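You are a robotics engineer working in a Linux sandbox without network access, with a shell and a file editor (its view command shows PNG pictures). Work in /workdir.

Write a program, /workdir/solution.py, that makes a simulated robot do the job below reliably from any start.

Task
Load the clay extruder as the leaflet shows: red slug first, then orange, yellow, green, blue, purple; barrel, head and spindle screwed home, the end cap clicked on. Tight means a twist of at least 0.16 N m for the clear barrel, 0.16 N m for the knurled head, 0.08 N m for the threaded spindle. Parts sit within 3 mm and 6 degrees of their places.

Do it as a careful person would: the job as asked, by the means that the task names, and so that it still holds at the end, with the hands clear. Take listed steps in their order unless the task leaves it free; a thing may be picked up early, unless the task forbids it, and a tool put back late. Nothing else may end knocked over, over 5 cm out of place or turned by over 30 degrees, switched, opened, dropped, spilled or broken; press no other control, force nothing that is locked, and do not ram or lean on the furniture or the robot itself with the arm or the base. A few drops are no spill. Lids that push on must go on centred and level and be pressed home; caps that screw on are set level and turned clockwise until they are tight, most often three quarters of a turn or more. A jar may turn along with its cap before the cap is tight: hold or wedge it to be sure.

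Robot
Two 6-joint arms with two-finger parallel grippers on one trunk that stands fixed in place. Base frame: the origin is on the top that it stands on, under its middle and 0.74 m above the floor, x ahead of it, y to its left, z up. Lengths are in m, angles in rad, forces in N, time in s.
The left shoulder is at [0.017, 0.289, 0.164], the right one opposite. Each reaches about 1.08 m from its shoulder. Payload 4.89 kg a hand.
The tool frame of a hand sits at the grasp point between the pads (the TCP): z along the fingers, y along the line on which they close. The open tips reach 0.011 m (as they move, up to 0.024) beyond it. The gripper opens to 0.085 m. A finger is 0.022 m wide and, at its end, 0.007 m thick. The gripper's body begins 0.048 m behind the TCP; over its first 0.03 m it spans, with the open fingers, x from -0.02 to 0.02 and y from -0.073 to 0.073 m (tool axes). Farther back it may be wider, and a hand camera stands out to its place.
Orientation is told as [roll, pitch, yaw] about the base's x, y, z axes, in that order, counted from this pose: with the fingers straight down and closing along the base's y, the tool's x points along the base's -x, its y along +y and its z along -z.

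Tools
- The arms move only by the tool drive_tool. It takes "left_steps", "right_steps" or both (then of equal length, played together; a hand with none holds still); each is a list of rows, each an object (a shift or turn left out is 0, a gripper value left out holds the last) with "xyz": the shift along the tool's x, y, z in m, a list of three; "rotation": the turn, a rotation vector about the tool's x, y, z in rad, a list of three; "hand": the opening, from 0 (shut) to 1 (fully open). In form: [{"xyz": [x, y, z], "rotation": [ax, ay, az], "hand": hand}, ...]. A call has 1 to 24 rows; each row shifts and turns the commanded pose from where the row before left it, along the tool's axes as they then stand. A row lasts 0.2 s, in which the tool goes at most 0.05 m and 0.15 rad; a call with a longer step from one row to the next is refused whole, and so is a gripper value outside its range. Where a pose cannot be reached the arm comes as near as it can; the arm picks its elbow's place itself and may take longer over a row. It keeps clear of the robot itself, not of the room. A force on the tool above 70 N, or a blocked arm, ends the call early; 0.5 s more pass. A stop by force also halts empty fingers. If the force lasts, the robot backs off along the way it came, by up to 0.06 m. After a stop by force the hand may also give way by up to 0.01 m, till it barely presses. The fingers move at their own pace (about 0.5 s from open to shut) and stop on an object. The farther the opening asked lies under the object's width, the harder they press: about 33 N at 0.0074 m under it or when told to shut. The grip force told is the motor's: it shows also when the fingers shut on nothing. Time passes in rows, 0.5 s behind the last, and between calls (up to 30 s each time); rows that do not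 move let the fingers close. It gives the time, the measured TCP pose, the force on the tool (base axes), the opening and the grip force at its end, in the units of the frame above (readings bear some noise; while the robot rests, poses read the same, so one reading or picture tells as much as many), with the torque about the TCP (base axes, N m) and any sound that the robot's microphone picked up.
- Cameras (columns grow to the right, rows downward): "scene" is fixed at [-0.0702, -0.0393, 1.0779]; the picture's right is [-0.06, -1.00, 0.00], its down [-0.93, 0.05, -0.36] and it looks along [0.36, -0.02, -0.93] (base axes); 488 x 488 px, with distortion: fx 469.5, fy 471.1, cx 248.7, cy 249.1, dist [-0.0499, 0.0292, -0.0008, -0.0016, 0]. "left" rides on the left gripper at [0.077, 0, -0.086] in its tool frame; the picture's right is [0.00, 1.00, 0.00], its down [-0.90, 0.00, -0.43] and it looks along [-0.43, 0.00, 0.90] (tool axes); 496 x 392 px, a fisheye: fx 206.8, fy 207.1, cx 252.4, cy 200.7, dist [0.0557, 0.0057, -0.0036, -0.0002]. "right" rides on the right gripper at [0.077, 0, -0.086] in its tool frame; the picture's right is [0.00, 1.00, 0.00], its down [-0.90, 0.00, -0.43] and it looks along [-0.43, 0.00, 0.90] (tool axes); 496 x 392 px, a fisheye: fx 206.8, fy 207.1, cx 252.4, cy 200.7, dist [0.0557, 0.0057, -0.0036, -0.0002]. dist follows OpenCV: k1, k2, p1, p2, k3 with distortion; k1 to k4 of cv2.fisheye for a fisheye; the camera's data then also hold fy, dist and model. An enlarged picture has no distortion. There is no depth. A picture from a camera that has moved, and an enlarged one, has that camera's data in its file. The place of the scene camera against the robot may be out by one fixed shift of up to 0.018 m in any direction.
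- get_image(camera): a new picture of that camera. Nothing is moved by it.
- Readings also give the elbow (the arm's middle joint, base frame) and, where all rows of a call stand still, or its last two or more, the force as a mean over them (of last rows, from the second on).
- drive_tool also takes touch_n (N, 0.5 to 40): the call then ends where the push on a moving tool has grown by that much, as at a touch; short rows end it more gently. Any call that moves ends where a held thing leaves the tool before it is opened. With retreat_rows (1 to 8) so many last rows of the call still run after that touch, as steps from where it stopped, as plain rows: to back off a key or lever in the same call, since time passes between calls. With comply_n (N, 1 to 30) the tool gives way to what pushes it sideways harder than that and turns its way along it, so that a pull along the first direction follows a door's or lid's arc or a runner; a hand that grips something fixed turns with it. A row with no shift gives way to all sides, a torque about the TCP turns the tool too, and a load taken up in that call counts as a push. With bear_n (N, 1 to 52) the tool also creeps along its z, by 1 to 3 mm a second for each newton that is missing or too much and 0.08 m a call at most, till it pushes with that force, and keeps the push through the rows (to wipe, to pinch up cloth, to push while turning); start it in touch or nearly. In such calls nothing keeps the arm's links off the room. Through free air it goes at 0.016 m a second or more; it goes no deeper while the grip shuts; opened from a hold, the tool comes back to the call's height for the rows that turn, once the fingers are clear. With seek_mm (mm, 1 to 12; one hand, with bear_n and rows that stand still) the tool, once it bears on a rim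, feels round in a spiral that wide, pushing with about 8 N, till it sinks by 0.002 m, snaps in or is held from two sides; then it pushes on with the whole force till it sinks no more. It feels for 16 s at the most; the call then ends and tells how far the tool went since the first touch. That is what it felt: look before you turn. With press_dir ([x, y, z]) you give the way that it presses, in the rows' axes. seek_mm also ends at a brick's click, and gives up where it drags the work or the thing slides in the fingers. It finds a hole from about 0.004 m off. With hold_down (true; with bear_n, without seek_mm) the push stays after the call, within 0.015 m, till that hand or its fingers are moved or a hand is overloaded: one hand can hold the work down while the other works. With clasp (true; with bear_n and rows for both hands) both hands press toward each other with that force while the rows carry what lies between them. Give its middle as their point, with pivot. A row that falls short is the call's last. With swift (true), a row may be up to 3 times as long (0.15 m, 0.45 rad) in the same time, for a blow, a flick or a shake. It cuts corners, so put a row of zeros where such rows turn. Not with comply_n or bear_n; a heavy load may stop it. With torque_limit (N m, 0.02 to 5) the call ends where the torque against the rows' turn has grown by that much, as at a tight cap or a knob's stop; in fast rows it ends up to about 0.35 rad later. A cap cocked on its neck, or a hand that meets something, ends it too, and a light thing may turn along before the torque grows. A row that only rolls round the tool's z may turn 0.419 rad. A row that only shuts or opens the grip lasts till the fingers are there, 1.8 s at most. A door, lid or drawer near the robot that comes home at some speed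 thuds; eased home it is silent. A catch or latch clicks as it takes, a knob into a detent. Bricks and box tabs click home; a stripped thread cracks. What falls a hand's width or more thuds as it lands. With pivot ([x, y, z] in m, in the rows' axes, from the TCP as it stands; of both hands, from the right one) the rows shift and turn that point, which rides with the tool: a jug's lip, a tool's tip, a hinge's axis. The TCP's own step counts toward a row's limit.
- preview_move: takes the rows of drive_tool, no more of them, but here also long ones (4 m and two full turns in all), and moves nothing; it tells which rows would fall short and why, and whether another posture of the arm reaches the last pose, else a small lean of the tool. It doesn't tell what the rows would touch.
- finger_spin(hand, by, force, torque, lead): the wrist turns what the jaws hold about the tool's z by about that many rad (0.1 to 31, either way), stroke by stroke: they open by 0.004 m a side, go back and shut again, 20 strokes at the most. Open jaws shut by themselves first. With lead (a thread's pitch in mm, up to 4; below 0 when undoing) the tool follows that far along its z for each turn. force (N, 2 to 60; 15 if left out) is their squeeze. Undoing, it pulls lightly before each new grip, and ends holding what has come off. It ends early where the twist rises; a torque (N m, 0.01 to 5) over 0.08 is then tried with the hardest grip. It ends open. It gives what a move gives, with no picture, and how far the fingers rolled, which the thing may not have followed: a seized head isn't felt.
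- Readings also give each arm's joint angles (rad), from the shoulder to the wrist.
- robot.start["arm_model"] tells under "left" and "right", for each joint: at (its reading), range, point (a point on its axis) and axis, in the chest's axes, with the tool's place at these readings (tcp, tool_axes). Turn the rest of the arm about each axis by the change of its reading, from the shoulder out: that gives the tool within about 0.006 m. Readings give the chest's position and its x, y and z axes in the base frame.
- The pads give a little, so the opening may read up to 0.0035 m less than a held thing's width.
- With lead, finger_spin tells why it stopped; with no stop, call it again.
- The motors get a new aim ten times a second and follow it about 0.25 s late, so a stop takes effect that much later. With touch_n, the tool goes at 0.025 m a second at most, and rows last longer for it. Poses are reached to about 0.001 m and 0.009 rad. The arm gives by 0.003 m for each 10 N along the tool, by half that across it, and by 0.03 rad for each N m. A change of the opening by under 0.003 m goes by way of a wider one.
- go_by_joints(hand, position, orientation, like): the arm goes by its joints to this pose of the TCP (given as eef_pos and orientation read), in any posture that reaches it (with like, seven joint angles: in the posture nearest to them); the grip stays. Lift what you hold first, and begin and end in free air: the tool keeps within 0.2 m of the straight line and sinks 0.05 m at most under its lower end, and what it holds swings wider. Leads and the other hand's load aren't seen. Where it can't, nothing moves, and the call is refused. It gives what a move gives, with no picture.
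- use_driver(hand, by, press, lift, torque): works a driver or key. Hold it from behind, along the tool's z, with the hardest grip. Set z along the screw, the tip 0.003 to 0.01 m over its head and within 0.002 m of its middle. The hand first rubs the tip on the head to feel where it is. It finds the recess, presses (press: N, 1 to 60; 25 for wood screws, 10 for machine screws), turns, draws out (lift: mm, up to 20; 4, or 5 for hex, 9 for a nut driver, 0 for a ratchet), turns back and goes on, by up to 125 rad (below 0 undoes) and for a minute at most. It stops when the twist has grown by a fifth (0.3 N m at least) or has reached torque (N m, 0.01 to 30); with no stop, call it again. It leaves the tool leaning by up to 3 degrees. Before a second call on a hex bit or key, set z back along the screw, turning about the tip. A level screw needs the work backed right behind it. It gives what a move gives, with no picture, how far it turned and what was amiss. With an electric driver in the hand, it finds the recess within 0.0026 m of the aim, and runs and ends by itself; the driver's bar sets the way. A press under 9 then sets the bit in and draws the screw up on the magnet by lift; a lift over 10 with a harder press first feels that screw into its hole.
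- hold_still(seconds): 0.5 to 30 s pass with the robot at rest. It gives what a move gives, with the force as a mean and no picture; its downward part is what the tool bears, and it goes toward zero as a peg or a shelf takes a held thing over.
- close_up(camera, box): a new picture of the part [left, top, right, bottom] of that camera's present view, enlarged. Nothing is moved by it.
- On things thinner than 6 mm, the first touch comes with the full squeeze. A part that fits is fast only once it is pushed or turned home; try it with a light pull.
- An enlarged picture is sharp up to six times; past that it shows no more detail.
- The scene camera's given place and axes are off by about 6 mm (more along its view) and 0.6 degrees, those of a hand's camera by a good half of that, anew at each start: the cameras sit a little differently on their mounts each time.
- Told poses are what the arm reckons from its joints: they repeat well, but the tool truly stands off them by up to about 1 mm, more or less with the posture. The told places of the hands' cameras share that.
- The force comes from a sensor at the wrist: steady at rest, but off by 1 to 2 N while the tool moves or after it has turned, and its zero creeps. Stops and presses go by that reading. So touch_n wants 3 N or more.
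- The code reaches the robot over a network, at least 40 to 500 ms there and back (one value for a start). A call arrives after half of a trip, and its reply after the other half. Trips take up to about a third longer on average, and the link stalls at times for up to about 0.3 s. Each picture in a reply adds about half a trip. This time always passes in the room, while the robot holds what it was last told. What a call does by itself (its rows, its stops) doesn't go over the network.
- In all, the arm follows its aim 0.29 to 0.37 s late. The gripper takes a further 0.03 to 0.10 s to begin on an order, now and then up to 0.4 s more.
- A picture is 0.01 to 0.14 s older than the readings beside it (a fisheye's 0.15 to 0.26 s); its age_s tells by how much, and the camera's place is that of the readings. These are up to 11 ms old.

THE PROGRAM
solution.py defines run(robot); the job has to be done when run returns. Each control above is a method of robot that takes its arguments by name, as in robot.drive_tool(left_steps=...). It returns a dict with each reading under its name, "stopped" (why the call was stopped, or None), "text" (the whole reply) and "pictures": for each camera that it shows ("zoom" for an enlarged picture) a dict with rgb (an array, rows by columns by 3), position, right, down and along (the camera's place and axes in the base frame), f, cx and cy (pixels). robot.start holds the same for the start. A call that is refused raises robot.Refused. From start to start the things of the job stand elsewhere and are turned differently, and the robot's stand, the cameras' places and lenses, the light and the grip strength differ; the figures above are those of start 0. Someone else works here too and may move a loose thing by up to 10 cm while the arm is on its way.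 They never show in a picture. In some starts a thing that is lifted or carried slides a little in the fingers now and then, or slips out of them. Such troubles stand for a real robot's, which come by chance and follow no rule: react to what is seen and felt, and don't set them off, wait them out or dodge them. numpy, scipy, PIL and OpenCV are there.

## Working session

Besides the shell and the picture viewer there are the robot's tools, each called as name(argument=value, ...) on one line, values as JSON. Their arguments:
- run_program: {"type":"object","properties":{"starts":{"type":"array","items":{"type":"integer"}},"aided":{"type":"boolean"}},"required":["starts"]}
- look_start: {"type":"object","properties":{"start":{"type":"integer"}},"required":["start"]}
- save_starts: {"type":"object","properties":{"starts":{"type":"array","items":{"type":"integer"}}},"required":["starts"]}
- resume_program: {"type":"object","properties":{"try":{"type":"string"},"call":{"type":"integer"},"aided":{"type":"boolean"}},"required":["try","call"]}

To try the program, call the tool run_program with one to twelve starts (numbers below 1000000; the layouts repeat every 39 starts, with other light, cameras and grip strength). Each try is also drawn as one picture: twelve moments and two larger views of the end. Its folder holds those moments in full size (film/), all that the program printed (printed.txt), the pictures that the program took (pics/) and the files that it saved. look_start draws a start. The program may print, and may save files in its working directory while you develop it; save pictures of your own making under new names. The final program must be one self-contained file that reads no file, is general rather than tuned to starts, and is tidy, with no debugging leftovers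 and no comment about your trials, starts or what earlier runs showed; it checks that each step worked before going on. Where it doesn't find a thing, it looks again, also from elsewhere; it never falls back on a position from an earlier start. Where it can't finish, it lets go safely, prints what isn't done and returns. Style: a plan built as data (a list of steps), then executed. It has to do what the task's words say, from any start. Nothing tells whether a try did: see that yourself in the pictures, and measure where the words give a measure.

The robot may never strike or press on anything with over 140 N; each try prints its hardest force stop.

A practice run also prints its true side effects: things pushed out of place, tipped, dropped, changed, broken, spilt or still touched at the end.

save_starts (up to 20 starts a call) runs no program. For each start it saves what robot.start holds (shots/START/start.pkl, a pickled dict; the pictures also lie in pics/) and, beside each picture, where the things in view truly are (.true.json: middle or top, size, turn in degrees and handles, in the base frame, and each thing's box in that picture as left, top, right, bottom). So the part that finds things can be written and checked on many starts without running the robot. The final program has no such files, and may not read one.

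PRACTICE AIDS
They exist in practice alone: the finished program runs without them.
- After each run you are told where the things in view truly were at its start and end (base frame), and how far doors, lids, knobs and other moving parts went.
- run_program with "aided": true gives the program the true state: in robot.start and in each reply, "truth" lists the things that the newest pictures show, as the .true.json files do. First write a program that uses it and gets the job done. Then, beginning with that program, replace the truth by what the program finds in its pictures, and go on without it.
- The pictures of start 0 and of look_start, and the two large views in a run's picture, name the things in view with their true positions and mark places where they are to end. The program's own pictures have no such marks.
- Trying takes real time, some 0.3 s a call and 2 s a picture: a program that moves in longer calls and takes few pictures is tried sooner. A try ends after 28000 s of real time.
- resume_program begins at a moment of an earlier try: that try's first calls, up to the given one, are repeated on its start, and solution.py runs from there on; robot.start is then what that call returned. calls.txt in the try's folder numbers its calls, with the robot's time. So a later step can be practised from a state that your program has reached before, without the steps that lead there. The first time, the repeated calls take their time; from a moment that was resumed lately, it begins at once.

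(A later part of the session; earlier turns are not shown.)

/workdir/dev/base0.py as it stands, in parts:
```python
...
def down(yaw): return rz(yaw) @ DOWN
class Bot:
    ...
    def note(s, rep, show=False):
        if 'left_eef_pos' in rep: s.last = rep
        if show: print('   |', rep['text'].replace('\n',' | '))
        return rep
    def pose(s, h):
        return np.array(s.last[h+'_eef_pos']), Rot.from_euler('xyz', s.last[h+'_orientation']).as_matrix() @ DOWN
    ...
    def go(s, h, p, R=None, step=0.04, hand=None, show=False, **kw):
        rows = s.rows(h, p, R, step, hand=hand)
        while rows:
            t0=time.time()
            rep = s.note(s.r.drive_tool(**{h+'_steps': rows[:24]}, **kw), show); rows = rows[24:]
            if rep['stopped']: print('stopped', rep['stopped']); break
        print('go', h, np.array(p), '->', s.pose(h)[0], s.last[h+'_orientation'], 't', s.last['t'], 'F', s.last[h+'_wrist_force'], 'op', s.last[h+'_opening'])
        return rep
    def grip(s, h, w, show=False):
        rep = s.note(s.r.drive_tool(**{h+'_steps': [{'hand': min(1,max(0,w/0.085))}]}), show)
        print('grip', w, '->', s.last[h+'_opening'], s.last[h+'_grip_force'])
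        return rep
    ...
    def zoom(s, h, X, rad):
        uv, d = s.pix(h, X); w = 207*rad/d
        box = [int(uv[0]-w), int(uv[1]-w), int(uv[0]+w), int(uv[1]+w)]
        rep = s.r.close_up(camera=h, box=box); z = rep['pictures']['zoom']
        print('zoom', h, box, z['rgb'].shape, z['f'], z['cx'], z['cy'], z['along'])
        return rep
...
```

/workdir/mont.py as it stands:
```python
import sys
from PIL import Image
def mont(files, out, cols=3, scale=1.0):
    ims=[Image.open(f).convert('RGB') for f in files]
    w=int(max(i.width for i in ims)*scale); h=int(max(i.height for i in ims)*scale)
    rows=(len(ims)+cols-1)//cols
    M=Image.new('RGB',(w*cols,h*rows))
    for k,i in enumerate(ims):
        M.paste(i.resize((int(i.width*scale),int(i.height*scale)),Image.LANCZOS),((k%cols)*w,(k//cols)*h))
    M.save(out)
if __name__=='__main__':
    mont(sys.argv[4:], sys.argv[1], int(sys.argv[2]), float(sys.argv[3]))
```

run_program(starts=[0], aided=true)

```text
start 0: the program ran to its end; ended at 52 s after 44 calls; force stops 0; side effects: none; picture: runs/003_start0/film.png
truly, at the start (base frame, m): brass die middle [0.221, 0.259, 0.006], turned 63.0 degrees; seal ring middle [0.362, 0.103, 0.004], turned -172.0 degrees; red clay slug middle [0.316, -0.115, 0.006], turned -15.0 degrees; orange clay slug middle [0.211, 0.064, 0.006], turned -71.0 degrees; yellow clay slug middle [0.07, -0.263, 0.006], turned 34.0 degrees; green clay slug middle [0.106, -0.088, 0.006], turned 66.0 degrees; blue clay slug middle [0.326, -0.054, 0.006], turned -92.0 degrees; purple clay slug middle [0.327, 0.038, 0.006], turned -13.0 degrees; white piston middle [0.308, 0.2, 0.008], turned 56.0 degrees; hand wheel middle [0.324, -0.379, 0.006], turned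 117.0 degrees; clear barrel middle [0.135, 0.132, 0.056], turned 0.0 degrees; knurled head middle [0.319, 0.334, 0.011], turned 106.0 degrees; threaded spindle middle [0.298, -0.217, 0.058], turned -65.0 degrees; teal end cap middle [0.148, -0.066, 0.008], turned -61.0 degrees; extruder leaflet middle [0.513, -0.102, 0.133], turned -92.0 degrees
truly, at the end (base frame, m): brass die middle [0.221, 0.259, 0.006], turned 63.0 degrees; seal ring middle [0.362, 0.103, 0.004], turned -172.0 degrees; red clay slug middle [0.316, -0.115, 0.006], turned -15.0 degrees; orange clay slug middle [0.211, 0.064, 0.006], turned -71.0 degrees; yellow clay slug middle [0.07, -0.263, 0.006], turned 34.0 degrees; green clay slug middle [0.106, -0.088, 0.006], turned 66.0 degrees; blue clay slug middle [0.326, -0.054, 0.006], turned -92.0 degrees; purple clay slug middle [0.327, 0.038, 0.006], turned -13.0 degrees; white piston middle [0.308, 0.2, 0.008], turned 56.0 degrees; hand wheel middle [0.324, -0.379, 0.006], turned 117.0 degrees; clear barrel middle [0.135, 0.132, 0.056], turned 0.0 degrees; knurled head middle [0.319, 0.334, 0.011], turned 106.0 degrees; threaded spindle middle [0.298, -0.217, 0.058], turned -65.0 degrees; teal end cap middle [0.148, -0.066, 0.008], turned -61.0 degrees; drilled pine block middle [0.298, -0.217, 0.018], turned -65.0 degrees; white glazed tile middle [0.18, -0.25, 0.003], turned -90.0 degrees
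-0.0042 -0.9042]
go right [ 0.324 -0.379  0.256] -> [ 0.3228 -0.3795  0.2552] [0.002, 0.0, 0.002] t 22.6 F [0.1, -0.2, -0.2] op 0.0851
go left [0.35 0.3  0.32] -> [0.3498 0.2998 0.3194] [-0.003, -0.002, 0.002] t 24.8 F [-0.2, -0.1, 0.7] op 0.0851
go left [0.319 0.334 0.171] -> [0.3188 0.3342 0.1715] [-0.004, 0.002, 0.002] t 26.4 F [-0.3, -0.4, 0.8] op 0.0851
go left [0.319 0.334 0.071] -> [0.3186 0.3352 0.0712] [0.007, 0.003, 0.002] t 27.8 F [-0.2, 0.8, 0.4] op 0.0851
zoom left [212, 172, 287, 247] (496, 496, 3) 1336.3 267.5 188.8 [ 0.4282  0.0074 -0.9036]
go left [0.319 0.334 0.191] -> [0.3196 0.3336 0.1903] [0.0, -0.005, -0.007] t 29.2 F [-0.3, 0.2, 0.7] op 0.0851
go left [0.308 0.2   0.168] -> [0.3075 0.1998 0.1682] [0.002, 0.002, 0.004] t 30.8 F [-0.6, 0.7, -0.2] op 0.0851
go left [0.308 0.2   0.058] -> [0.3082 0.1997 0.0583] [-0.002, 0.004, 0.002] t 32.1 F [0.1, -0.3, 0.0] op 0.0851
zoom left [226, 188, 279, 241] (496, 496, 3) 1850.3 246.8 122.5 [ 0.4277 -0.0002 -0.904 ]
go left [0.308 0.2   0.188] -> [0.3075 0.2009 0.188 ] [-0.003, -0.002, -0.005] t 33.8 F [-0.3, 0.6, 0.4] op 0.0851
go left [0.221 0.259 0.166] -> [0.2212 0.2585 0.1658] [0.002, -0.005, 0.002] t 35.2 F [-0.8, 1.4, 0.6] op 0.0851
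go left [0.221 0.259 0.056] -> [0.2204 0.2585 0.0732] [0.003, 0.0, 0.002] t 36.5 F [-0.2, 0.7, 0.8] op 0.0851
zoom left [228, 181, 276, 229] (496, 496, 3) 1850.3 251.7 208.6 [ 0.4303  0.0046 -0.9027]
go left [0.221 0.259 0.186] -> [0.2213 0.2597 0.1856] [-0.006, 0.004, 0.002] t 38.0 F [-0.8, 0.4, 0.5] op 0.0851
go left [0.362 0.103 0.164] -> [0.3613 0.1019 0.163 ] [0.007, 0.0, -0.007] t 40.0 F [-0.4, 0.0, 0.6] op 0.0851
go left [0.362 0.103 0.054] -> [0.362  0.1036 0.0547] [-0.002, 0.0, 0.002] t 41.4 F [-0.5, -0.2, 0.9] op 0.0851
zoom left [225, 188, 278, 241] (496, 496, 3) 1850.3 256.0 122.5 [ 0.4305  0.     -0.9026]
go left [0.362 0.103 0.184] -> [0.3614 0.1029 0.1841] [-0.004, -0.003, 0.002] t 43.1 F [-0.9, 0.6, 0.0] op 0.0851
go left [0.155 0.132 0.176] -> [0.1551 0.1327 0.1762] [-0.002, -0.003, 0.002] t 45.2 F [-0.2, -0.1, 0.2] op 0.0851
zoom left [203, 115, 300, 212] (496, 496, 3) 990.4 252.5 439.2 [ 0.4316  0.     -0.902 ]
zoom left [219, 150, 283, 215] (496, 496, 3) 1547.6 258.8 388.3 [ 0.4311  0.     -0.9023]
go left [0.25 0.15 0.3 ] -> [0.2506 0.1487 0.2999] [-0.003, -0.003, -2.363] t 49.7 F [-0.4, -1.6, 1.9] op 0.0851
go left [0.25 0.1  0.3 ] -> [0.2506 0.1001 0.3   ] [-0.009, 0.002, -2.824] t 51.4 F [0.0, -1.0, 2.9] op 0.0851
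wall 38.74427247047424
```

```bash
cd /workdir; cut -c1-900 runs/002_start0/printed.txt; ls runs/002_start0/pics/*.png | xargs -n1 basename | tr '\n' ' '
```

```text
cut: runs/002_start0/printed.txt: No such file or directory
ls: cannot access 'runs/002_start0/pics/*.png': No such file or directory
basename: missing operand
Try 'basename --help' for more information.
```

```bash
cd /workdir; ls runs; head -22 runs/003_start0/printed.txt | cut -c1-1100; P=runs/003_start0/pics; ls $P/*.png | xargs -n1 basename | tr '\n' ' '; python3 mont.py tmp/a.png 4 0.9 $(ls $P/*.png | tail -n +4); head -c 600 runs/003_start0/calls.txt
```

```text
001_start0
003_start0
/workdir/runs/003_start0 ['.link', 'solution.py', 'printed.txt', 'pics'] 2
   | t: 2.1 | left_eef_pos: [0.5479, 0.1196, 0.2825] | left_orientation: [0.0, 0.002, 0.002] | left_wrist_force: [-0.2, 0.1, 0.1] | left_torque: [-0.01, -0.03, -0.01] | left_opening: 0.0851 | left_grip_force: 0.1 | left_joint angles: [0.316, 0.164, 0.0, 1.555, 1.719, 1.569, 0.318] | left_elbow: [0.1241, 0.392, 0.5831] | right_eef_pos: [0.3498, -0.3503, 0.3001] | right_orientation: [-0.002, -0.003, 0.0] | right_wrist_force: [0.8, -0.4, -0.3] | right_torque: [0.05, 0.11, 0.04] | right_opening: 0.0851 | right_grip_force: 0.0 | right_joint angles: [-0.23, -0.56, 0.0, 2.086, 1.529, 1.571, -0.23] | right_elbow: [-0.1591, -0.3618, 0.5242] | right joints allow a turn about the tool's z of: [3.142, -2.793] | chest position: [-0.0001, -0.0, 0.164] | chest axes: [[1.0, -0.0001, 0.0], [0.0001, 1.0, 0.0], [0.0, 0.0, 1.0]]
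go right [ 0.35 -0.35  0.3 ] -> [ 0.3498 -0.3503  0.3001] [-0.002, -0.003, 0.0] t 2.1 F [0.8, -0.4, -0.3] op 0.0851
wall 1.2260220050811768
{'stopped': None, 'text': "right hand would fall short: row 3, 4 (row 3: the arm would meet the robot's body; short by 0.086 m and 0.0 rad; no clear posture reaches the last pose from here; it does with the tool turned by [-0.524, 0.0, 0.0] rad about the base axes)", 'right hand would fall short': "row 3, 4 (row 3: the arm would meet the robot's body; short by 0.086 m and 0.0 rad; no clear posture reaches the last pose from here; it does with the tool turned by [-0.524, 0.0, 0.0] rad about the base axes)", 'truth': [{'name': 'brass die', 'centre': [0.221, 0.259, 0.006], 'size': [0.022, 0.022, 0.011], 'yaw': 63.0, 'tilt': 0, 'foot_top_z': [0.0, 0.011]}, {'name': 'seal ring', 'centre': [0.362, 0.103, 0.004], 'size': [0.029, 0.028, 0.008], 'yaw': -172.0, 'tilt': 0, 'foot_top_z': [0.0, 0.008]}, {'name': 'red clay slug', 'centre': [0.316, -0.115, 0.006], 'size': [0.021, 0.021, 0.012], 'yaw': -15.0, 'tilt': 0, 'foot_top_z': [0.0, 0.012]}, {'name': 'orange clay slug', 'centre': [0.211, 0.064, 0.006], 'size': [0.021, 0.021, 0.012], 'yaw': -71.0, 'tilt': 0, 'foot_top_z': [0.0, 0.012]}, {'name
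wall 0.20684528350830078
go right [ 0.26 -0.05  0.25] -> [ 0.2599 -0.0502  0.2503] [-0.003, -0.002, 0.0] t 4.6 F [0.2, -0.7, 0.2] op 0.0851
wall 1.3939948081970215
taken dict_keys(['stopped', 'text', 'taken', 'truth', 'pictures'])
wall 0.9848623275756836
zoom right [188, 77, 317, 206] (496, 496, 3) 694.6 247.4 476.4 [ 0.4301  0.0004 -0.9028]
wall 1.0793566703796387
go right [ 0.25 -0.05  0.13] -> [ 0.251  -0.0496  0.13  ] [0.0, 0.0, 0.0] t 6.5 F [0.0, 0.3, 0.4] op 0.0851
zoom right [210, 134, 293, 217] (496, 496, 3) 1185.8 253.4 399.8 [ 0.43    0.0006 -0.9029]
go right [ 0.25 -0.05  0.13] -> [ 0.2492 -0.05    0.1298] [0.003, -0.002, 1.567] t 9.8 F [0.5, -0.1, 0.1] op 0.0851
zoom right [234, 159, 313, 237] (496, 496, 3) 1260.3 113.4 265.3 [-0.0019  0.433  -0.9013]
go right [ 0.25 -0.15  0.13] -> [ 0.25   -0.1497  0.13  ] [-0.003, -0.004, 1.574] t 11.3 F [0.7, 0.3, 0.2] op 0.0851
zoom right [201, 209, 337, 345] (496, 496, 3) 609.6 184.5 -24.6 [ 0.001   0.4322 -0.9018]
go right [ 0.3  -0.25  0.16] -> [ 0.3002 -0.2501  0.1614] [-0.001, 0.003, 1.574] t 12.8 F [0.1, -0.5, 0.1] op 0.0851
zoom right [188, 151, 320, 284] (496, 496, 3) 719.5 241.5 181.9 [-0.0016  0.4252 -0.9051]
go right [ 0.298 -0.217  0.148] -> [ 0.2984 -0.2167  0.147 ] [0.0, 0.007, 1.567] t 13.9 F [0.3, -1.1, 0.0] op 0.0851
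zoom right [220, 180, 285, 245] (496, 496, 3) 1547.6 247.0 157.1 [-0.0001  0.4241 -0.9056]
000_left.png 000_right.png 000_scene.png 004_right.png 005_zoom.png 008_zoom.png 010_zoom.png 012_zoom.png 015_zoom.png 017_zoom.png 022_zoom.png 028_zoom.png 033_zoom.png 038_zoom.png 042_zoom.png 046_zoom.png 047_zoom.png 050_left.png 052_left.png 1 2.1 s drive_tool
2 2.3 s preview_move
3 4.6 s drive_tool
4 4.7 s get_image
5 4.9 s close_up
6 6.5 s drive_tool
7 6.6 s close_up
8 9.8 s drive_tool
9 9.9 s close_up
10 11.3 s drive_tool
11 11.4 s close_up
12 12.8 s drive_tool
13 12.9 s close_up
14 13.9 s drive_tool
15 14.0 s close_up
16 17.3 s drive_tool
17 19.0 s drive_tool
18 20.5 s drive_tool
19 20.6 s close_up
20 22.6 s drive_tool
21 24.8 s drive_tool
22 26.4 s drive_tool
23 27.8 s drive_tool
24 27.9 s close_up
25 29.2 s drive_tool
26 30.8 s drive_tool
27 32.1 s drive_tool
28 32.2 s close_up
29 33.8 s drive_tool
30 35.2 s drive_tool
31 36
```

View /workdir/tmp/a.png

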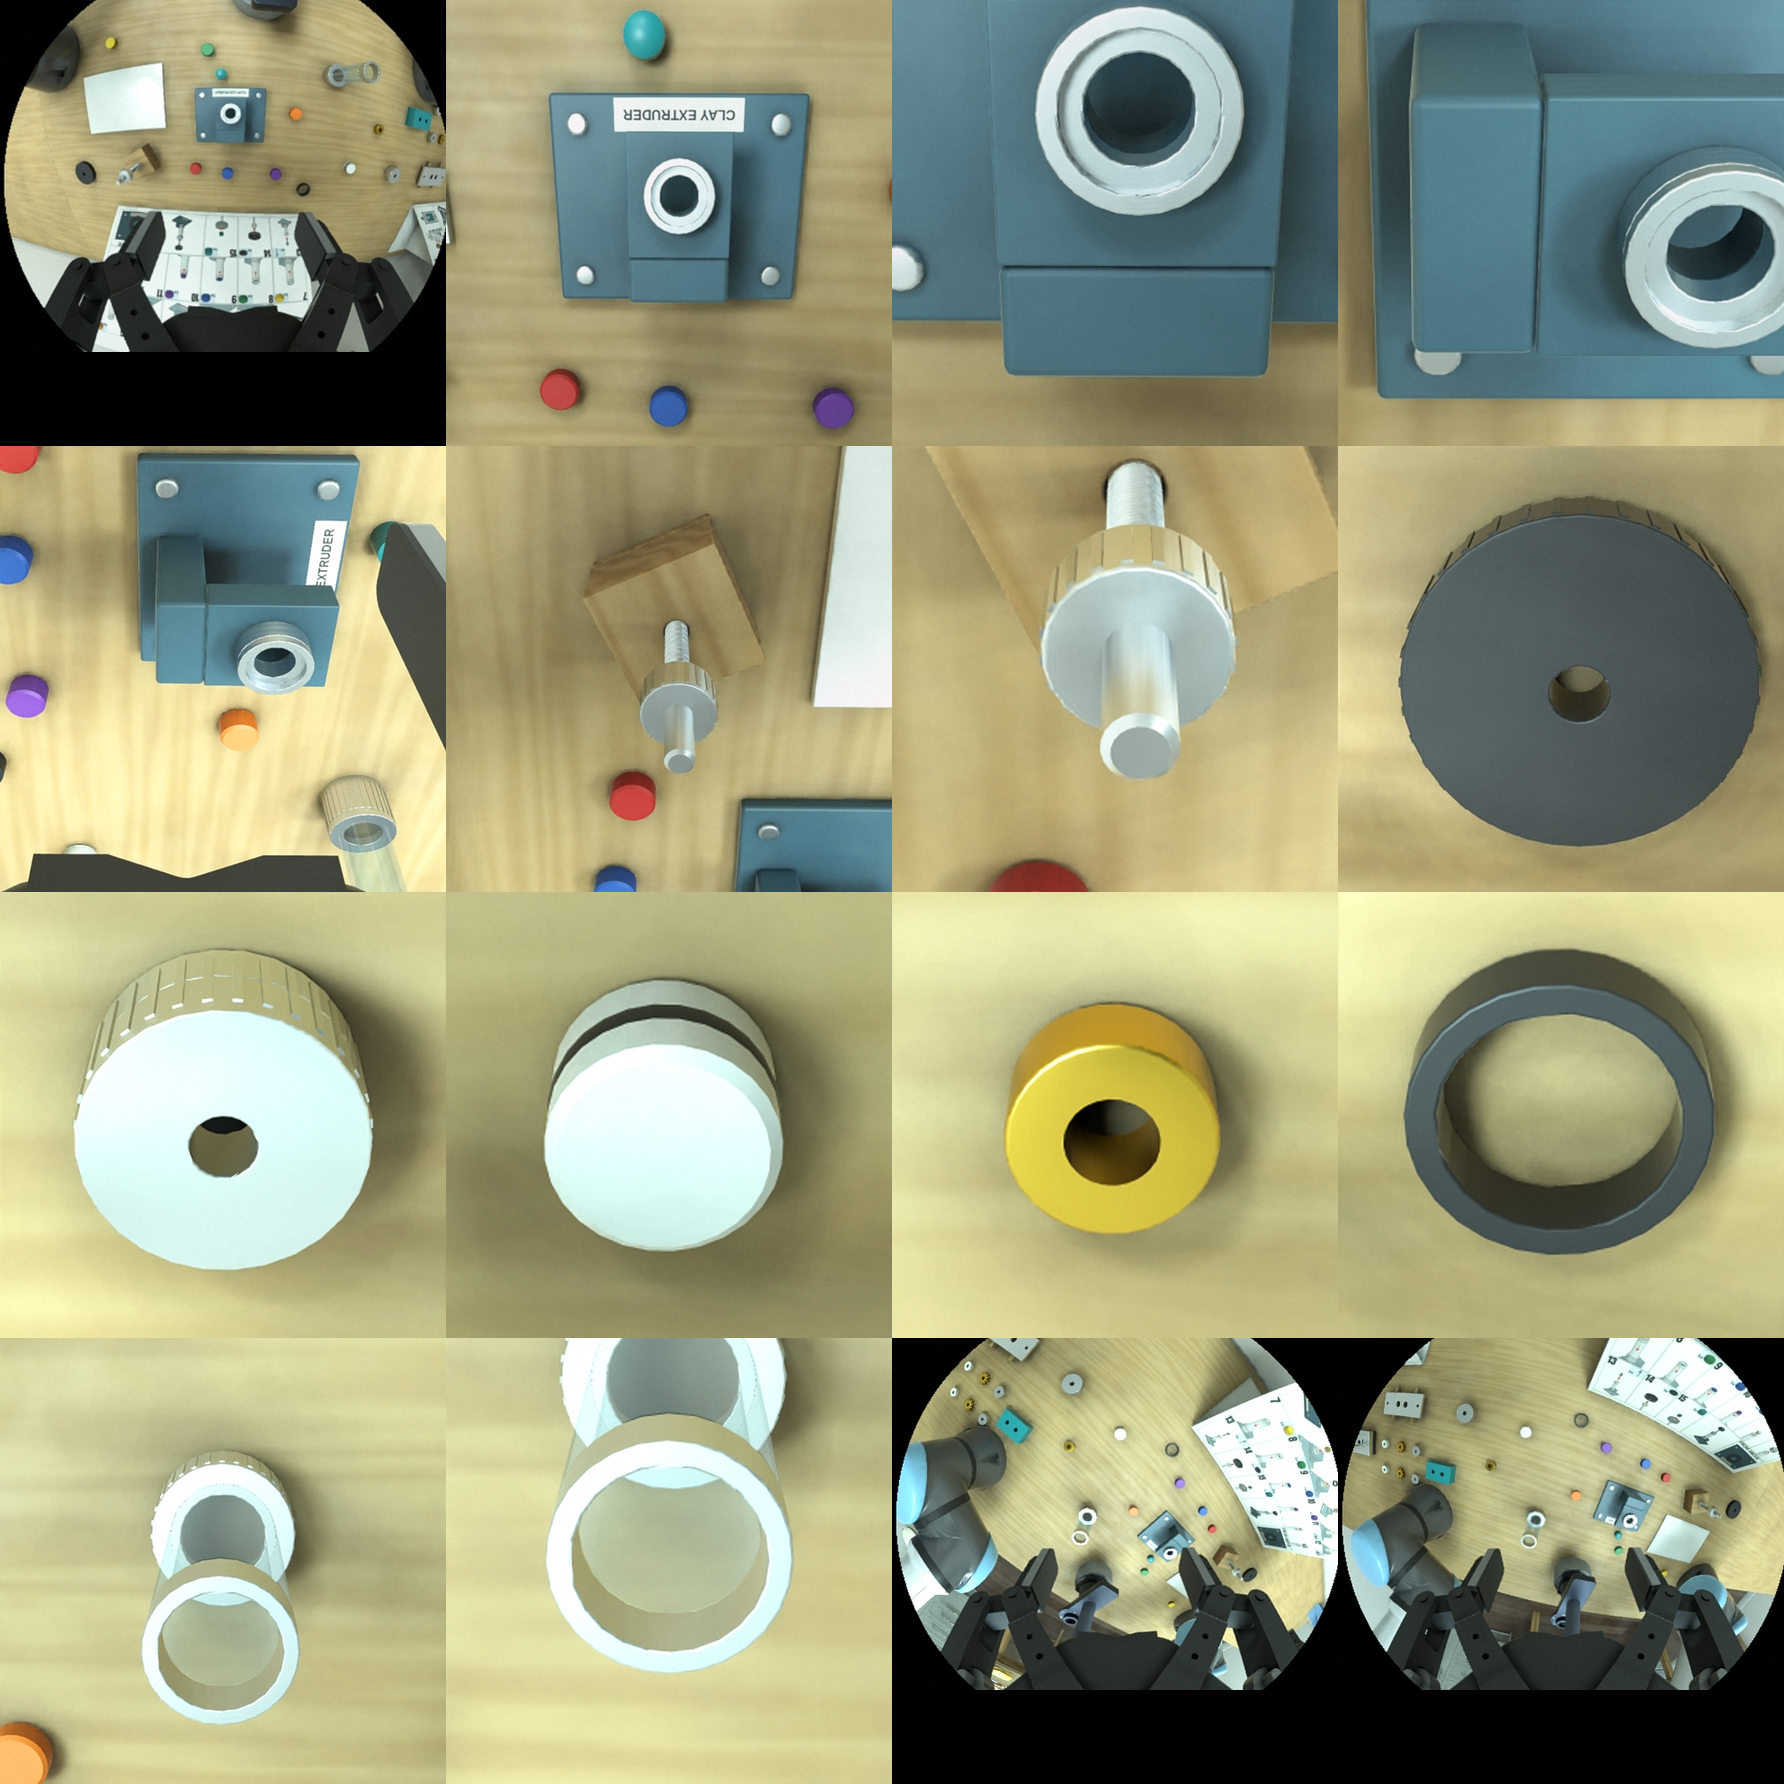

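save_starts(starts=[12,13,14,15,16,17,18,19,20,21,22,23,24,25,26])

```text
shots/12: start.pkl, pics/000_scene.true.json, pics/000_right.true.json, pics/000_left.true.json
shots/13: start.pkl, pics/000_scene.true.json, pics/000_right.true.json, pics/000_left.true.json
shots/14: start.pkl, pics/000_scene.true.json, pics/000_right.true.json, pics/000_left.true.json
shots/15: start.pkl, pics/000_scene.true.json, pics/000_right.true.json, pics/000_left.true.json
shots/16: start.pkl, pics/000_scene.true.json, pics/000_right.true.json, pics/000_left.true.json
shots/17: start.pkl, pics/000_scene.true.json, pics/000_right.true.json, pics/000_left.true.json
shots/18: start.pkl, pics/000_scene.true.json, pics/000_right.true.json, pics/000_left.true.json
shots/19: start.pkl, pics/000_scene.true.json, pics/000_right.true.json, pics/000_left.true.json
shots/20: start.pkl, pics/000_scene.true.json, pics/000_right.true.json, pics/000_left.true.json
shots/21: start.pkl, pics/000_scene.true.json, pics/000_right.true.json, pics/000_left.true.json
shots/22: start.pkl, pics/000_scene.true.json, pics/000_right.true.json, pics/000_left.true.json
shots/23: start.pkl, pics/000_scene.true.json, pics/000_right.true.json, pics/000_left.true.json
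shots/24: start.pkl, pics/000_scene.true.json, pics/000_right.true.json, pics/000_left.true.json
shots/25: start.pkl, pics/000_scene.true.json, pics/000_right.true.json, pics/000_left.true.json
shots/26: start.pkl, pics/000_scene.true.json, pics/000_right.true.json, pics/000_left.true.json
```

```bash
cd /workdir; python3 - <<'EOF'
import json,pickle, numpy as np
allp={}
for s in range(27):
    seen={}
    for c in ('scene','left','right'):
        for t in json.load(open(f'shots/{s}/pics/000_{c}.true.json'))['things']: seen[t['name']]=t
    st=pickle.load(open(f'shots/{s}/start.pkl','rb'))
    odd=[]
    for n,t in seen.items():
        allp.setdefault(n,[]).append(t['centre'])
        x,y,z=t['centre']
        if t['tilt']!=0: odd.append(f"{n} tilt {t['tilt']} {x:.2f},{y:.2f}")
        elif t['foot_top_z'][0]>0.001 and 'spindle' not in n: odd.append(f"{n} on {t['foot_top_z'][0]}")
        if np.hypot(x,y)<0.125: odd.append(f"POLE {n} {x:.2f},{y:.2f}")
        if np.hypot(x-.06,abs(y)-.42)<0.2: odd.append(f"ARM {n} {x:.2f},{y:.2f}")
    print(s, len(seen), '; '.join(odd).replace(' clay slug',''))
for n,p in allp.items(): print(n, len(p), np.min(p,0), np.max(p,0))
EOF
python3 mont.py tmp/a.png 5 0.75 shots/{12,13,14,15,16,17,18,19,20,21,22,23,24,25,26}/pics/000_scene.png; pip list 2>/dev/null | head -40
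```

```text
0 15 ARM yellow 0.07,-0.26
1 16 red tilt 23 0.15,-0.30; ARM red 0.15,-0.30; ARM orange 0.25,-0.44
2 16 purple on 0.006
3 16 yellow on 0.008; ARM green 0.15,-0.27
4 16 red on 0.006; ARM blue 0.22,-0.39
5 16 POLE seal ring 0.09,-0.07; ARM orange 0.08,-0.27; POLE purple 0.10,0.02
6 16 green on 0.008
7 16 orange tilt 34 0.21,-0.05; ARM yellow 0.22,-0.41; purple on 0.008
8 16 yellow on 0.006; blue on 0.006; ARM blue 0.13,-0.25; clear barrel tilt 93 0.20,0.21
9 16 orange tilt 40 0.26,-0.06; green tilt 30 0.34,-0.37; ARM blue 0.10,-0.23
10 16 ARM yellow 0.22,-0.51; ARM blue 0.18,-0.37
11 16 red tilt 90 0.26,-0.13; POLE knurled head 0.06,0.09
12 16 blue tilt 32 0.27,0.02; ARM white piston 0.20,0.28; POLE hand wheel 0.11,0.01
13 16 
14 16 ARM green 0.08,-0.28; POLE white piston 0.01,0.12
15 16 POLE red 0.10,0.01; green tilt 35 0.13,-0.22
16 15 purple tilt 25 0.34,-0.41
17 16 yellow on 0.006
18 16 ARM blue 0.08,-0.26
19 16 blue tilt 40 0.37,-0.04
20 16 POLE seal ring 0.10,-0.05; red tilt 34 0.27,-0.12; ARM orange 0.21,-0.39; ARM blue 0.10,-0.28
21 16 ARM seal ring 0.10,0.24; red tilt 37 0.21,-0.00; POLE orange 0.10,-0.04; POLE white piston 0.03,0.11; POLE teal end cap 0.09,0.01
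22 16 ARM brass die 0.16,-0.33; orange on 0.008; green on 0.006; ARM green 0.23,-0.40; POLE white piston 0.06,-0.10
23 16 blue on 0.006
24 16 ARM seal ring 0.05,0.29; ARM red 0.13,-0.24; blue on 0.006
25 16 ARM orange 0.18,-0.38; purple on 0.006
26 16 POLE clear barrel 0.09,0.04
brass die 27 [ 0.023 -0.329  0.006] [0.488 0.267 0.006]
seal ring 27 [ 0.05  -0.228  0.004] [0.439 0.326 0.004]
red clay slug 27 [ 0.024 -0.483  0.006] [0.469 0.101 0.012]
orange clay slug 27 [ 0.079 -0.436  0.006] [0.439 0.094 0.014]
yellow clay slug 27 [ 0.016 -0.507  0.006] [0.522 0.06  0.014]
green clay slug 27 [ 0.062 -0.44   0.006] [0.518 0.038 0.014]
blue clay slug 27 [ 0.084 -0.457  0.006] [0.431 0.083 0.012]
purple clay slug 27 [ 0.046 -0.406  0.006] [0.495 0.067 0.014]
white piston 27 [ 0.007 -0.102  0.008] [0.469 0.285 0.008]
hand wheel 27 [ 0.055 -0.54   0.006] [0.51  0.013 0.006]
clear barrel 27 [ 0.034 -0.205  0.017] [0.441 0.332 0.056]
knurled head 27 [ 0.06  -0.128  0.011] [0.434 0.334 0.011]
threaded spindle 27 [ 0.298 -0.354  0.058] [ 0.456 -0.144  0.058]
teal end cap 27 [ 0.081 -0.066  0.008] [0.436 0.247 0.008]
extruder leaflet 27 [ 0.51  -0.217  0.133] [0.624 0.081 0.133]
drilled pine block 23 [ 0.312 -0.354  0.018] [ 0.456 -0.144  0.018]
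white glazed tile 2 [ 0.28  -0.35   0.003] [ 0.28  -0.3    0.003]
```

View /workdir/tmp/a.png

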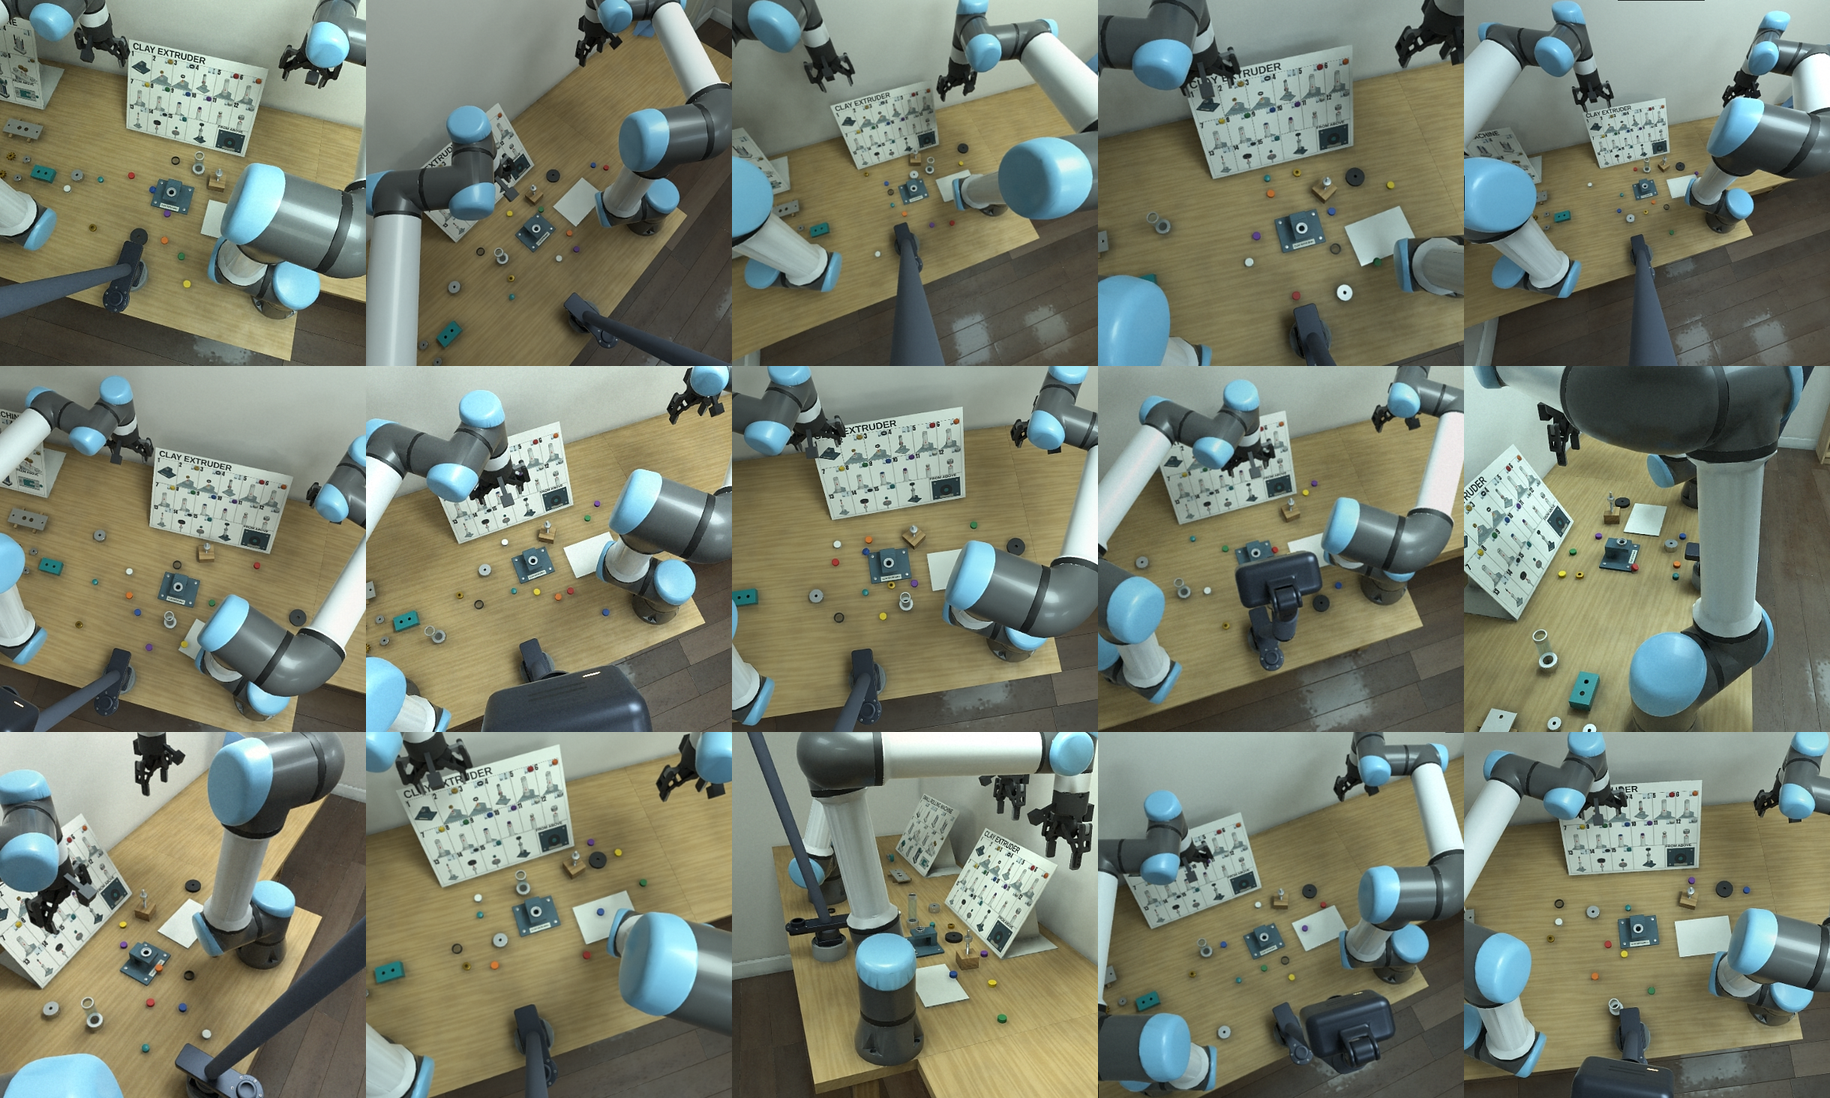

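```bash
cd /workdir; cat > dev/tools.py <<'EOF'
import json, numpy as np, cv2
from PIL import Image
from scipy.optimize import least_squares
from scipy import ndimage as ndi
np.set_printoptions(precision=4, suppress=True, linewidth=200)
def load(path):
    d=json.load(open(path+'.json')); d['rgb']=np.array(Image.open(path+'.png').convert('RGB'))
    for k in ('position','right','down','along'): d[k]=np.array(d[k])
    return d
def axes(p): return np.array([p['right'],p['down'],p['along']])
def proj(p,X):
    v=(np.asarray(X)-p['position'])@axes(p).T
    return np.stack([p['cx']+p['f']*v[...,0]/v[...,2], p['cy']+p['f']*v[...,1]/v[...,2]],-1)
def ray(p,uv):
    uv=np.asarray(uv,float)
    v=np.stack([(uv[...,0]-p['cx'])/p['f'],(uv[...,1]-p['cy'])/p['f'],np.ones(uv.shape[:-1])],-1)@axes(p)
    return v
def onplane(p,uv,z):
    v=ray(p,uv); return p['position']+v*((z-p['position'][2])/v[...,2])[...,None]
def ortho(p,c,z,half,res):
    g=np.arange(-half,half+res/2,res); X,Y=np.meshgrid(c[0]+g,c[1]+g)
    uv=proj(p,np.stack([X,Y,np.full_like(X,z)],-1)).astype(np.float32)
    return cv2.remap(p['rgb'],uv[...,0],uv[...,1],cv2.INTER_LINEAR)
def tri(ps,uvs):
    A=np.zeros((3,3));b=np.zeros(3)
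    for p,uv in zip(ps,uvs):
        v=ray(p,uv); v/=np.linalg.norm(v); M=np.eye(3)-np.outer(v,v); A+=M; b+=M@p['position']
    return np.linalg.solve(A,b)
EOF
python3 - <<'EOF'
import sys; sys.path.insert(0,'dev')
from tools import *
P='runs/003_start0/pics/'
L=lambda n: load(P+n+'_zoom')
k=1/0.9
a,b,c,d=L('005'),L('008'),L('010'),L('012')
X=tri([a,b,d],[np.array([679-446,196])*k,np.array([1140-892,110])*k,np.array([276,664-446])*k]); print('socket top',X)
print('socket outer', np.linalg.norm(np.diff(onplane(b,np.array([[1036-892,110],[1244-892,110]])*k,X[2]),axis=0)),'recess',np.linalg.norm(np.diff(onplane(b,np.array([[1057-892,110],[1225-892,110]])*k,X[2]),axis=0)),'hole',np.linalg.norm(np.diff(onplane(b,np.array([[1083-892,105],[1196-892,105]])*k,X[2]-.004),axis=0)))
# bracket top corners
for nm,pa,pd in (('post far right',(631-446,301),(160,683-446)),('shelf near', (627-446,132),(338,604-446))): pass
for z in (0.008,):
    print('plate',onplane(a,np.array([[550-446,94],[810-446,94],[563-446,298],[794-446,298]])*k,z))
print('post corner', tri([a,d],[np.array([631-446,301])*k,np.array([158,597-446])*k]), tri([a,d],[np.array([726-446,301])*k,np.array([158,682-446])*k]))
print('shelf corner', tri([a,d],[np.array([626-446,131])*k,np.array([338,604-446])*k]))
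def dia(n,u0,u1,v,z,ox,oy): 
    p=L(n); q=onplane(p,np.array([[u0-ox,v-oy],[u1-ox,v-oy]])*k,z); return round(np.linalg.norm(q[1]-q[0])*1000,1), q.mean(0)
print('wheel',dia('022',1400,1760,680,.012,1338,446),dia('022',1548,1610,693,.012,1338,446))
print('head',dia('028',76,372,1140,.022,0,892),dia('028',189,258,1146,.022,0,892))
print('piston',dia('033',545,783,1145,.015,446,892))
print('die',dia('038',1006,1219,1138,.011,892,892),dia('038',1064,1161,1142,.011,892,892))
print('ring',dia('042',1405,1714,1120,.008,1338,892),dia('042',1437,1683,1120,.008,1338,892))
print('barrel',dia('047',547,792,1555,.111,446,1338),dia('047',572,768,1555,.111,446,1338))
s1,s2=L('015'),L('017')
print('stub top',tri([s1,s2],[np.array([679-446,762-446])*k,np.array([1140-892,750-446])*k]),'collar top',tri([s1,s2],[np.array([679-446,714-446])*k,np.array([1138-892,652-446])*k]))
print('stub',dia('017',1100,1180,745,.108,892,446),'collar',dia('017',1041,1237,652,.088,892,446))
EOF
```

```text
socket top [ 0.208  -0.048   0.0596]
socket outer 0.03004530410424174 recess 0.024267392690318447 hole 0.016711171273298457
plate [[ 0.1688 -0.1063  0.008 ]
 [ 0.1688  0.0137  0.008 ]
 [ 0.2636 -0.1072  0.008 ]
 [ 0.2636  0.0145  0.008 ]]
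post corner [ 0.2548 -0.0694  0.0456] [ 0.2544 -0.0253  0.0494]
shelf corner [ 0.1833 -0.0696  0.0491]
wheel (np.float64(55.5), array([ 0.3226, -0.3777,  0.012 ])) (np.float64(9.6), array([ 0.3248, -0.3778,  0.012 ]))
head (np.float64(37.9), array([0.3173, 0.3343, 0.022 ])) (np.float64(8.9), array([0.3182, 0.3342, 0.022 ]))
piston (np.float64(21.3), array([0.3069, 0.2004, 0.015 ]))
die (np.float64(21.3), array([0.2205, 0.2595, 0.011 ])) (np.float64(9.7), array([0.221 , 0.2595, 0.011 ]))
ring (np.float64(28.2), array([0.3605, 0.1036, 0.008 ])) (np.float64(22.4), array([0.3605, 0.1037, 0.008 ]))
barrel (np.float64(28.2), array([0.1341, 0.1323, 0.111 ])) (np.float64(22.5), array([0.1341, 0.1323, 0.111 ]))
stub top [ 0.2965 -0.2126  0.1011] collar top [ 0.2961 -0.2122  0.0771]
stub (np.float64(8.3), array([ 0.2966, -0.2175,  0.108 ])) collar (np.float64(22.9), array([ 0.2963, -0.2179,  0.088 ]))
```

```bash
cd /workdir; cat > dev/e2.py <<'EOF'
def run(robot):
    b = Bot(robot)
    b.go('left', [0.45,0.2,0.40]); b.go('left', [0.40,0.60,0.45])
    S=np.array([0.208,-0.048,0.06])
    b.go('right', [0.35,-0.35,0.30])
    b.go('right', S+[0,0,0.2])
    for z,yaws in ((0.2,(0,-1.2,1.2)),(0.09,(1.2,0,-1.2,0)),(0.035,(0,))):
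        for y in yaws:
            b.go('right', S+[0,0,z], down(y)); b.zoom('right', S, 0.025)
    b.go('right', S+[0,0,0.1], down(0))
    print('settling tests')
    for k in range(3):
        b.go('right', S+[0.05,0.03*k,0.12], down(0))
        for i in range(4): b.go('right', S+[0,0,0.08], down(0))
        rep=b.note(robot.hold_still(seconds=1)); print(b.pose('right')[0], rep['right_orientation'])
        rep=b.note(robot.drive_tool(right_steps=[{}])); print(b.pose('right')[0], rep['right_orientation'])
    for d in (0.0003,0.0003,0.0003,0.0003,0.0003,-0.0003,-0.0003,-0.0003,-0.0003,-0.0003,-0.0003):
        rep=b.note(robot.drive_tool(right_steps=[{'xyz':[d,0,0]}])); print(d, b.pose('right')[0], rep['right_orientation'], rep['t'])
    for w in (0.085,0.06,0.04,0.03,0.022,0.01,0):
        b.grip('right', w); b.zoom('right', b.pose('right')[0]+[0,0,-0.01], 0.05)
    b.go('right', [0.2,-0.1,0.2], down(np.pi*0.6), hand=1); b.zoom('right',[0,0,0.1],0.15)
    b.go('right', [0.15,-0.2,0.2], down(np.pi*0.6), hand=1); b.zoom('right',[0,0,0.1],0.15)
EOF
cat dev/base0.py dev/e2.py > solution.py
```

```text
(no output)
```

run_program(starts=[0], aided=true)

```text
start 0: the program crashed; ended at 78 s after 71 calls; force stops 0; side effects: none; picture: runs/005_start0/film.png
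truly, at the start (base frame, m): brass die middle [0.221, 0.259, 0.006], turned 63.0 degrees; seal ring middle [0.362, 0.103, 0.004], turned -172.0 degrees; red clay slug middle [0.316, -0.115, 0.006], turned -15.0 degrees; orange clay slug middle [0.211, 0.064, 0.006], turned -71.0 degrees; yellow clay slug middle [0.07, -0.263, 0.006], turned 34.0 degrees; green clay slug middle [0.106, -0.088, 0.006], turned 66.0 degrees; blue clay slug middle [0.326, -0.054, 0.006], turned -92.0 degrees; purple clay slug middle [0.327, 0.038, 0.006], turned -13.0 degrees; white piston middle [0.308, 0.2, 0.008], turned 56.0 degrees; hand wheel middle [0.324, -0.379, 0.006], turned 117.0 degrees; clear barrel middle [0.135, 0.132, 0.056], turned 0.0 degrees; knurled head middle [0.319, 0.334, 0.011], turned 106.0 degrees; threaded spindle middle [0.298, -0.217, 0.058], turned -65.0 degrees; teal end cap middle [0.148, -0.066, 0.008], turned -61.0 degrees; extruder leaflet middle [0.513, -0.102, 0.133], turned -92.0 degrees
truly, at the end (base frame, m): brass die middle [0.221, 0.259, 0.006], turned 63.0 degrees; seal ring middle [0.362, 0.103, 0.004], turned -172.0 degrees; red clay slug middle [0.316, -0.115, 0.006], turned -15.0 degrees; orange clay slug middle [0.211, 0.064, 0.006], turned -71.0 degrees; yellow clay slug middle [0.07, -0.263, 0.006], turned 34.0 degrees; green clay slug middle [0.106, -0.088, 0.006], turned 66.0 degrees; blue clay slug middle [0.326, -0.054, 0.006], turned -92.0 degrees; purple clay slug middle [0.327, 0.038, 0.006], turned -13.0 degrees; white piston middle [0.308, 0.2, 0.008], turned 56.0 degrees; hand wheel middle [0.324, -0.379, 0.006], turned 117.0 degrees; clear barrel middle [0.135, 0.132, 0.056], turned 0.0 degrees; knurled head middle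 [0.319, 0.334, 0.011], turned 106.0 degrees; threaded spindle middle [0.298, -0.217, 0.058], turned -65.0 degrees; teal end cap middle [0.148, -0.066, 0.008], turned -61.0 degrees; white glazed tile middle [0.18, -0.25, 0.003], turned -90.0 degrees; drilled pine block middle [0.298, -0.217, 0.018], turned -65.0 degrees
.0482  0.1398] [0.0, 0.007, 0.007] 55.5
0.0003 [ 0.2074 -0.0482  0.1398] [0.0, 0.007, 0.007] 56.5
0.0003 [ 0.2074 -0.0482  0.1398] [0.0, 0.007, 0.007] 57.4
0.0003 [ 0.2062 -0.0484  0.1399] [0.0, 0.007, 0.007] 58.4
-0.0003 [ 0.2063 -0.0484  0.1399] [0.0, 0.007, 0.007] 59.3
-0.0003 [ 0.2074 -0.0483  0.1399] [0.0, 0.007, 0.007] 60.3
-0.0003 [ 0.2074 -0.0483  0.1398] [0.0, 0.007, 0.007] 61.2
-0.0003 [ 0.2074 -0.0483  0.1399] [0.0, 0.007, 0.007] 62.2
-0.0003 [ 0.2074 -0.0483  0.1399] [0.0, 0.007, 0.007] 63.1
-0.0003 [ 0.2083 -0.0485  0.1397] [0.0, 0.007, 0.007] 64.0
grip 0.085 -> 0.0851 0.0
zoom right [168, 164, 336, 332] (496, 496, 3) 513.4 249.1 102.2 [ 0.423   0.0031 -0.9062]
grip 0.06 -> 0.0602 0.0
zoom right [168, 164, 336, 332] (496, 496, 3) 513.4 249.1 102.2 [ 0.423   0.0031 -0.9061]
grip 0.04 -> 0.04 0.1
zoom right [168, 164, 336, 332] (496, 496, 3) 513.4 249.1 102.2 [ 0.423   0.0032 -0.9061]
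grip 0.03 -> 0.0301 0.1
zoom right [168, 164, 336, 332] (496, 496, 3) 513.4 249.1 102.2 [ 0.423   0.0032 -0.9062]
grip 0.022 -> 0.0221 0.1
zoom right [168, 164, 336, 332] (496, 496, 3) 513.4 249.1 102.2 [ 0.423   0.0032 -0.9062]
grip 0.01 -> 0.0099 0.0
zoom right [168, 164, 336, 332] (496, 496, 3) 513.4 249.1 102.2 [ 0.4229  0.0031 -0.9062]
grip 0 -> 0.0 25.1
zoom right [168, 164, 336, 332] (496, 496, 3) 513.4 249.1 102.2 [ 0.4228  0.0032 -0.9062]
go right [ 0.2 -0.1  0.2] -> [ 0.1996 -0.0994  0.2003] [-0.002, -0.002, 1.882] t 76.3 F [0.9, 0.0, -0.2] op 0.0851
zoom right [268, 196, 451, 380] (496, 496, 3) 228.0 6.9 6.9 [-0.13    0.4119 -0.9019]
go right [ 0.15 -0.2   0.2 ] -> [ 0.1502 -0.1998  0.2004] [-0.004, -0.002, 1.887] t 77.8 F [0.6, -0.3, 0.4] op 0.0851
Traceback (most recent call last):
  File "solution.py", line 81, in run
    b.go('right', [0.15,-0.2,0.2], down(np.pi*0.6), hand=1); b.zoom('right',[0,0,0.1],0.15)
                                                             ~~~~~~^^^^^^^^^^^^^^^^^^^^^^^^
  File "solution.py", line 54, in zoom
    rep = s.r.close_up(camera=h, box=box); z = rep['pictures']['zoom']
Refused: 406 is not a number from 0 to 392
```

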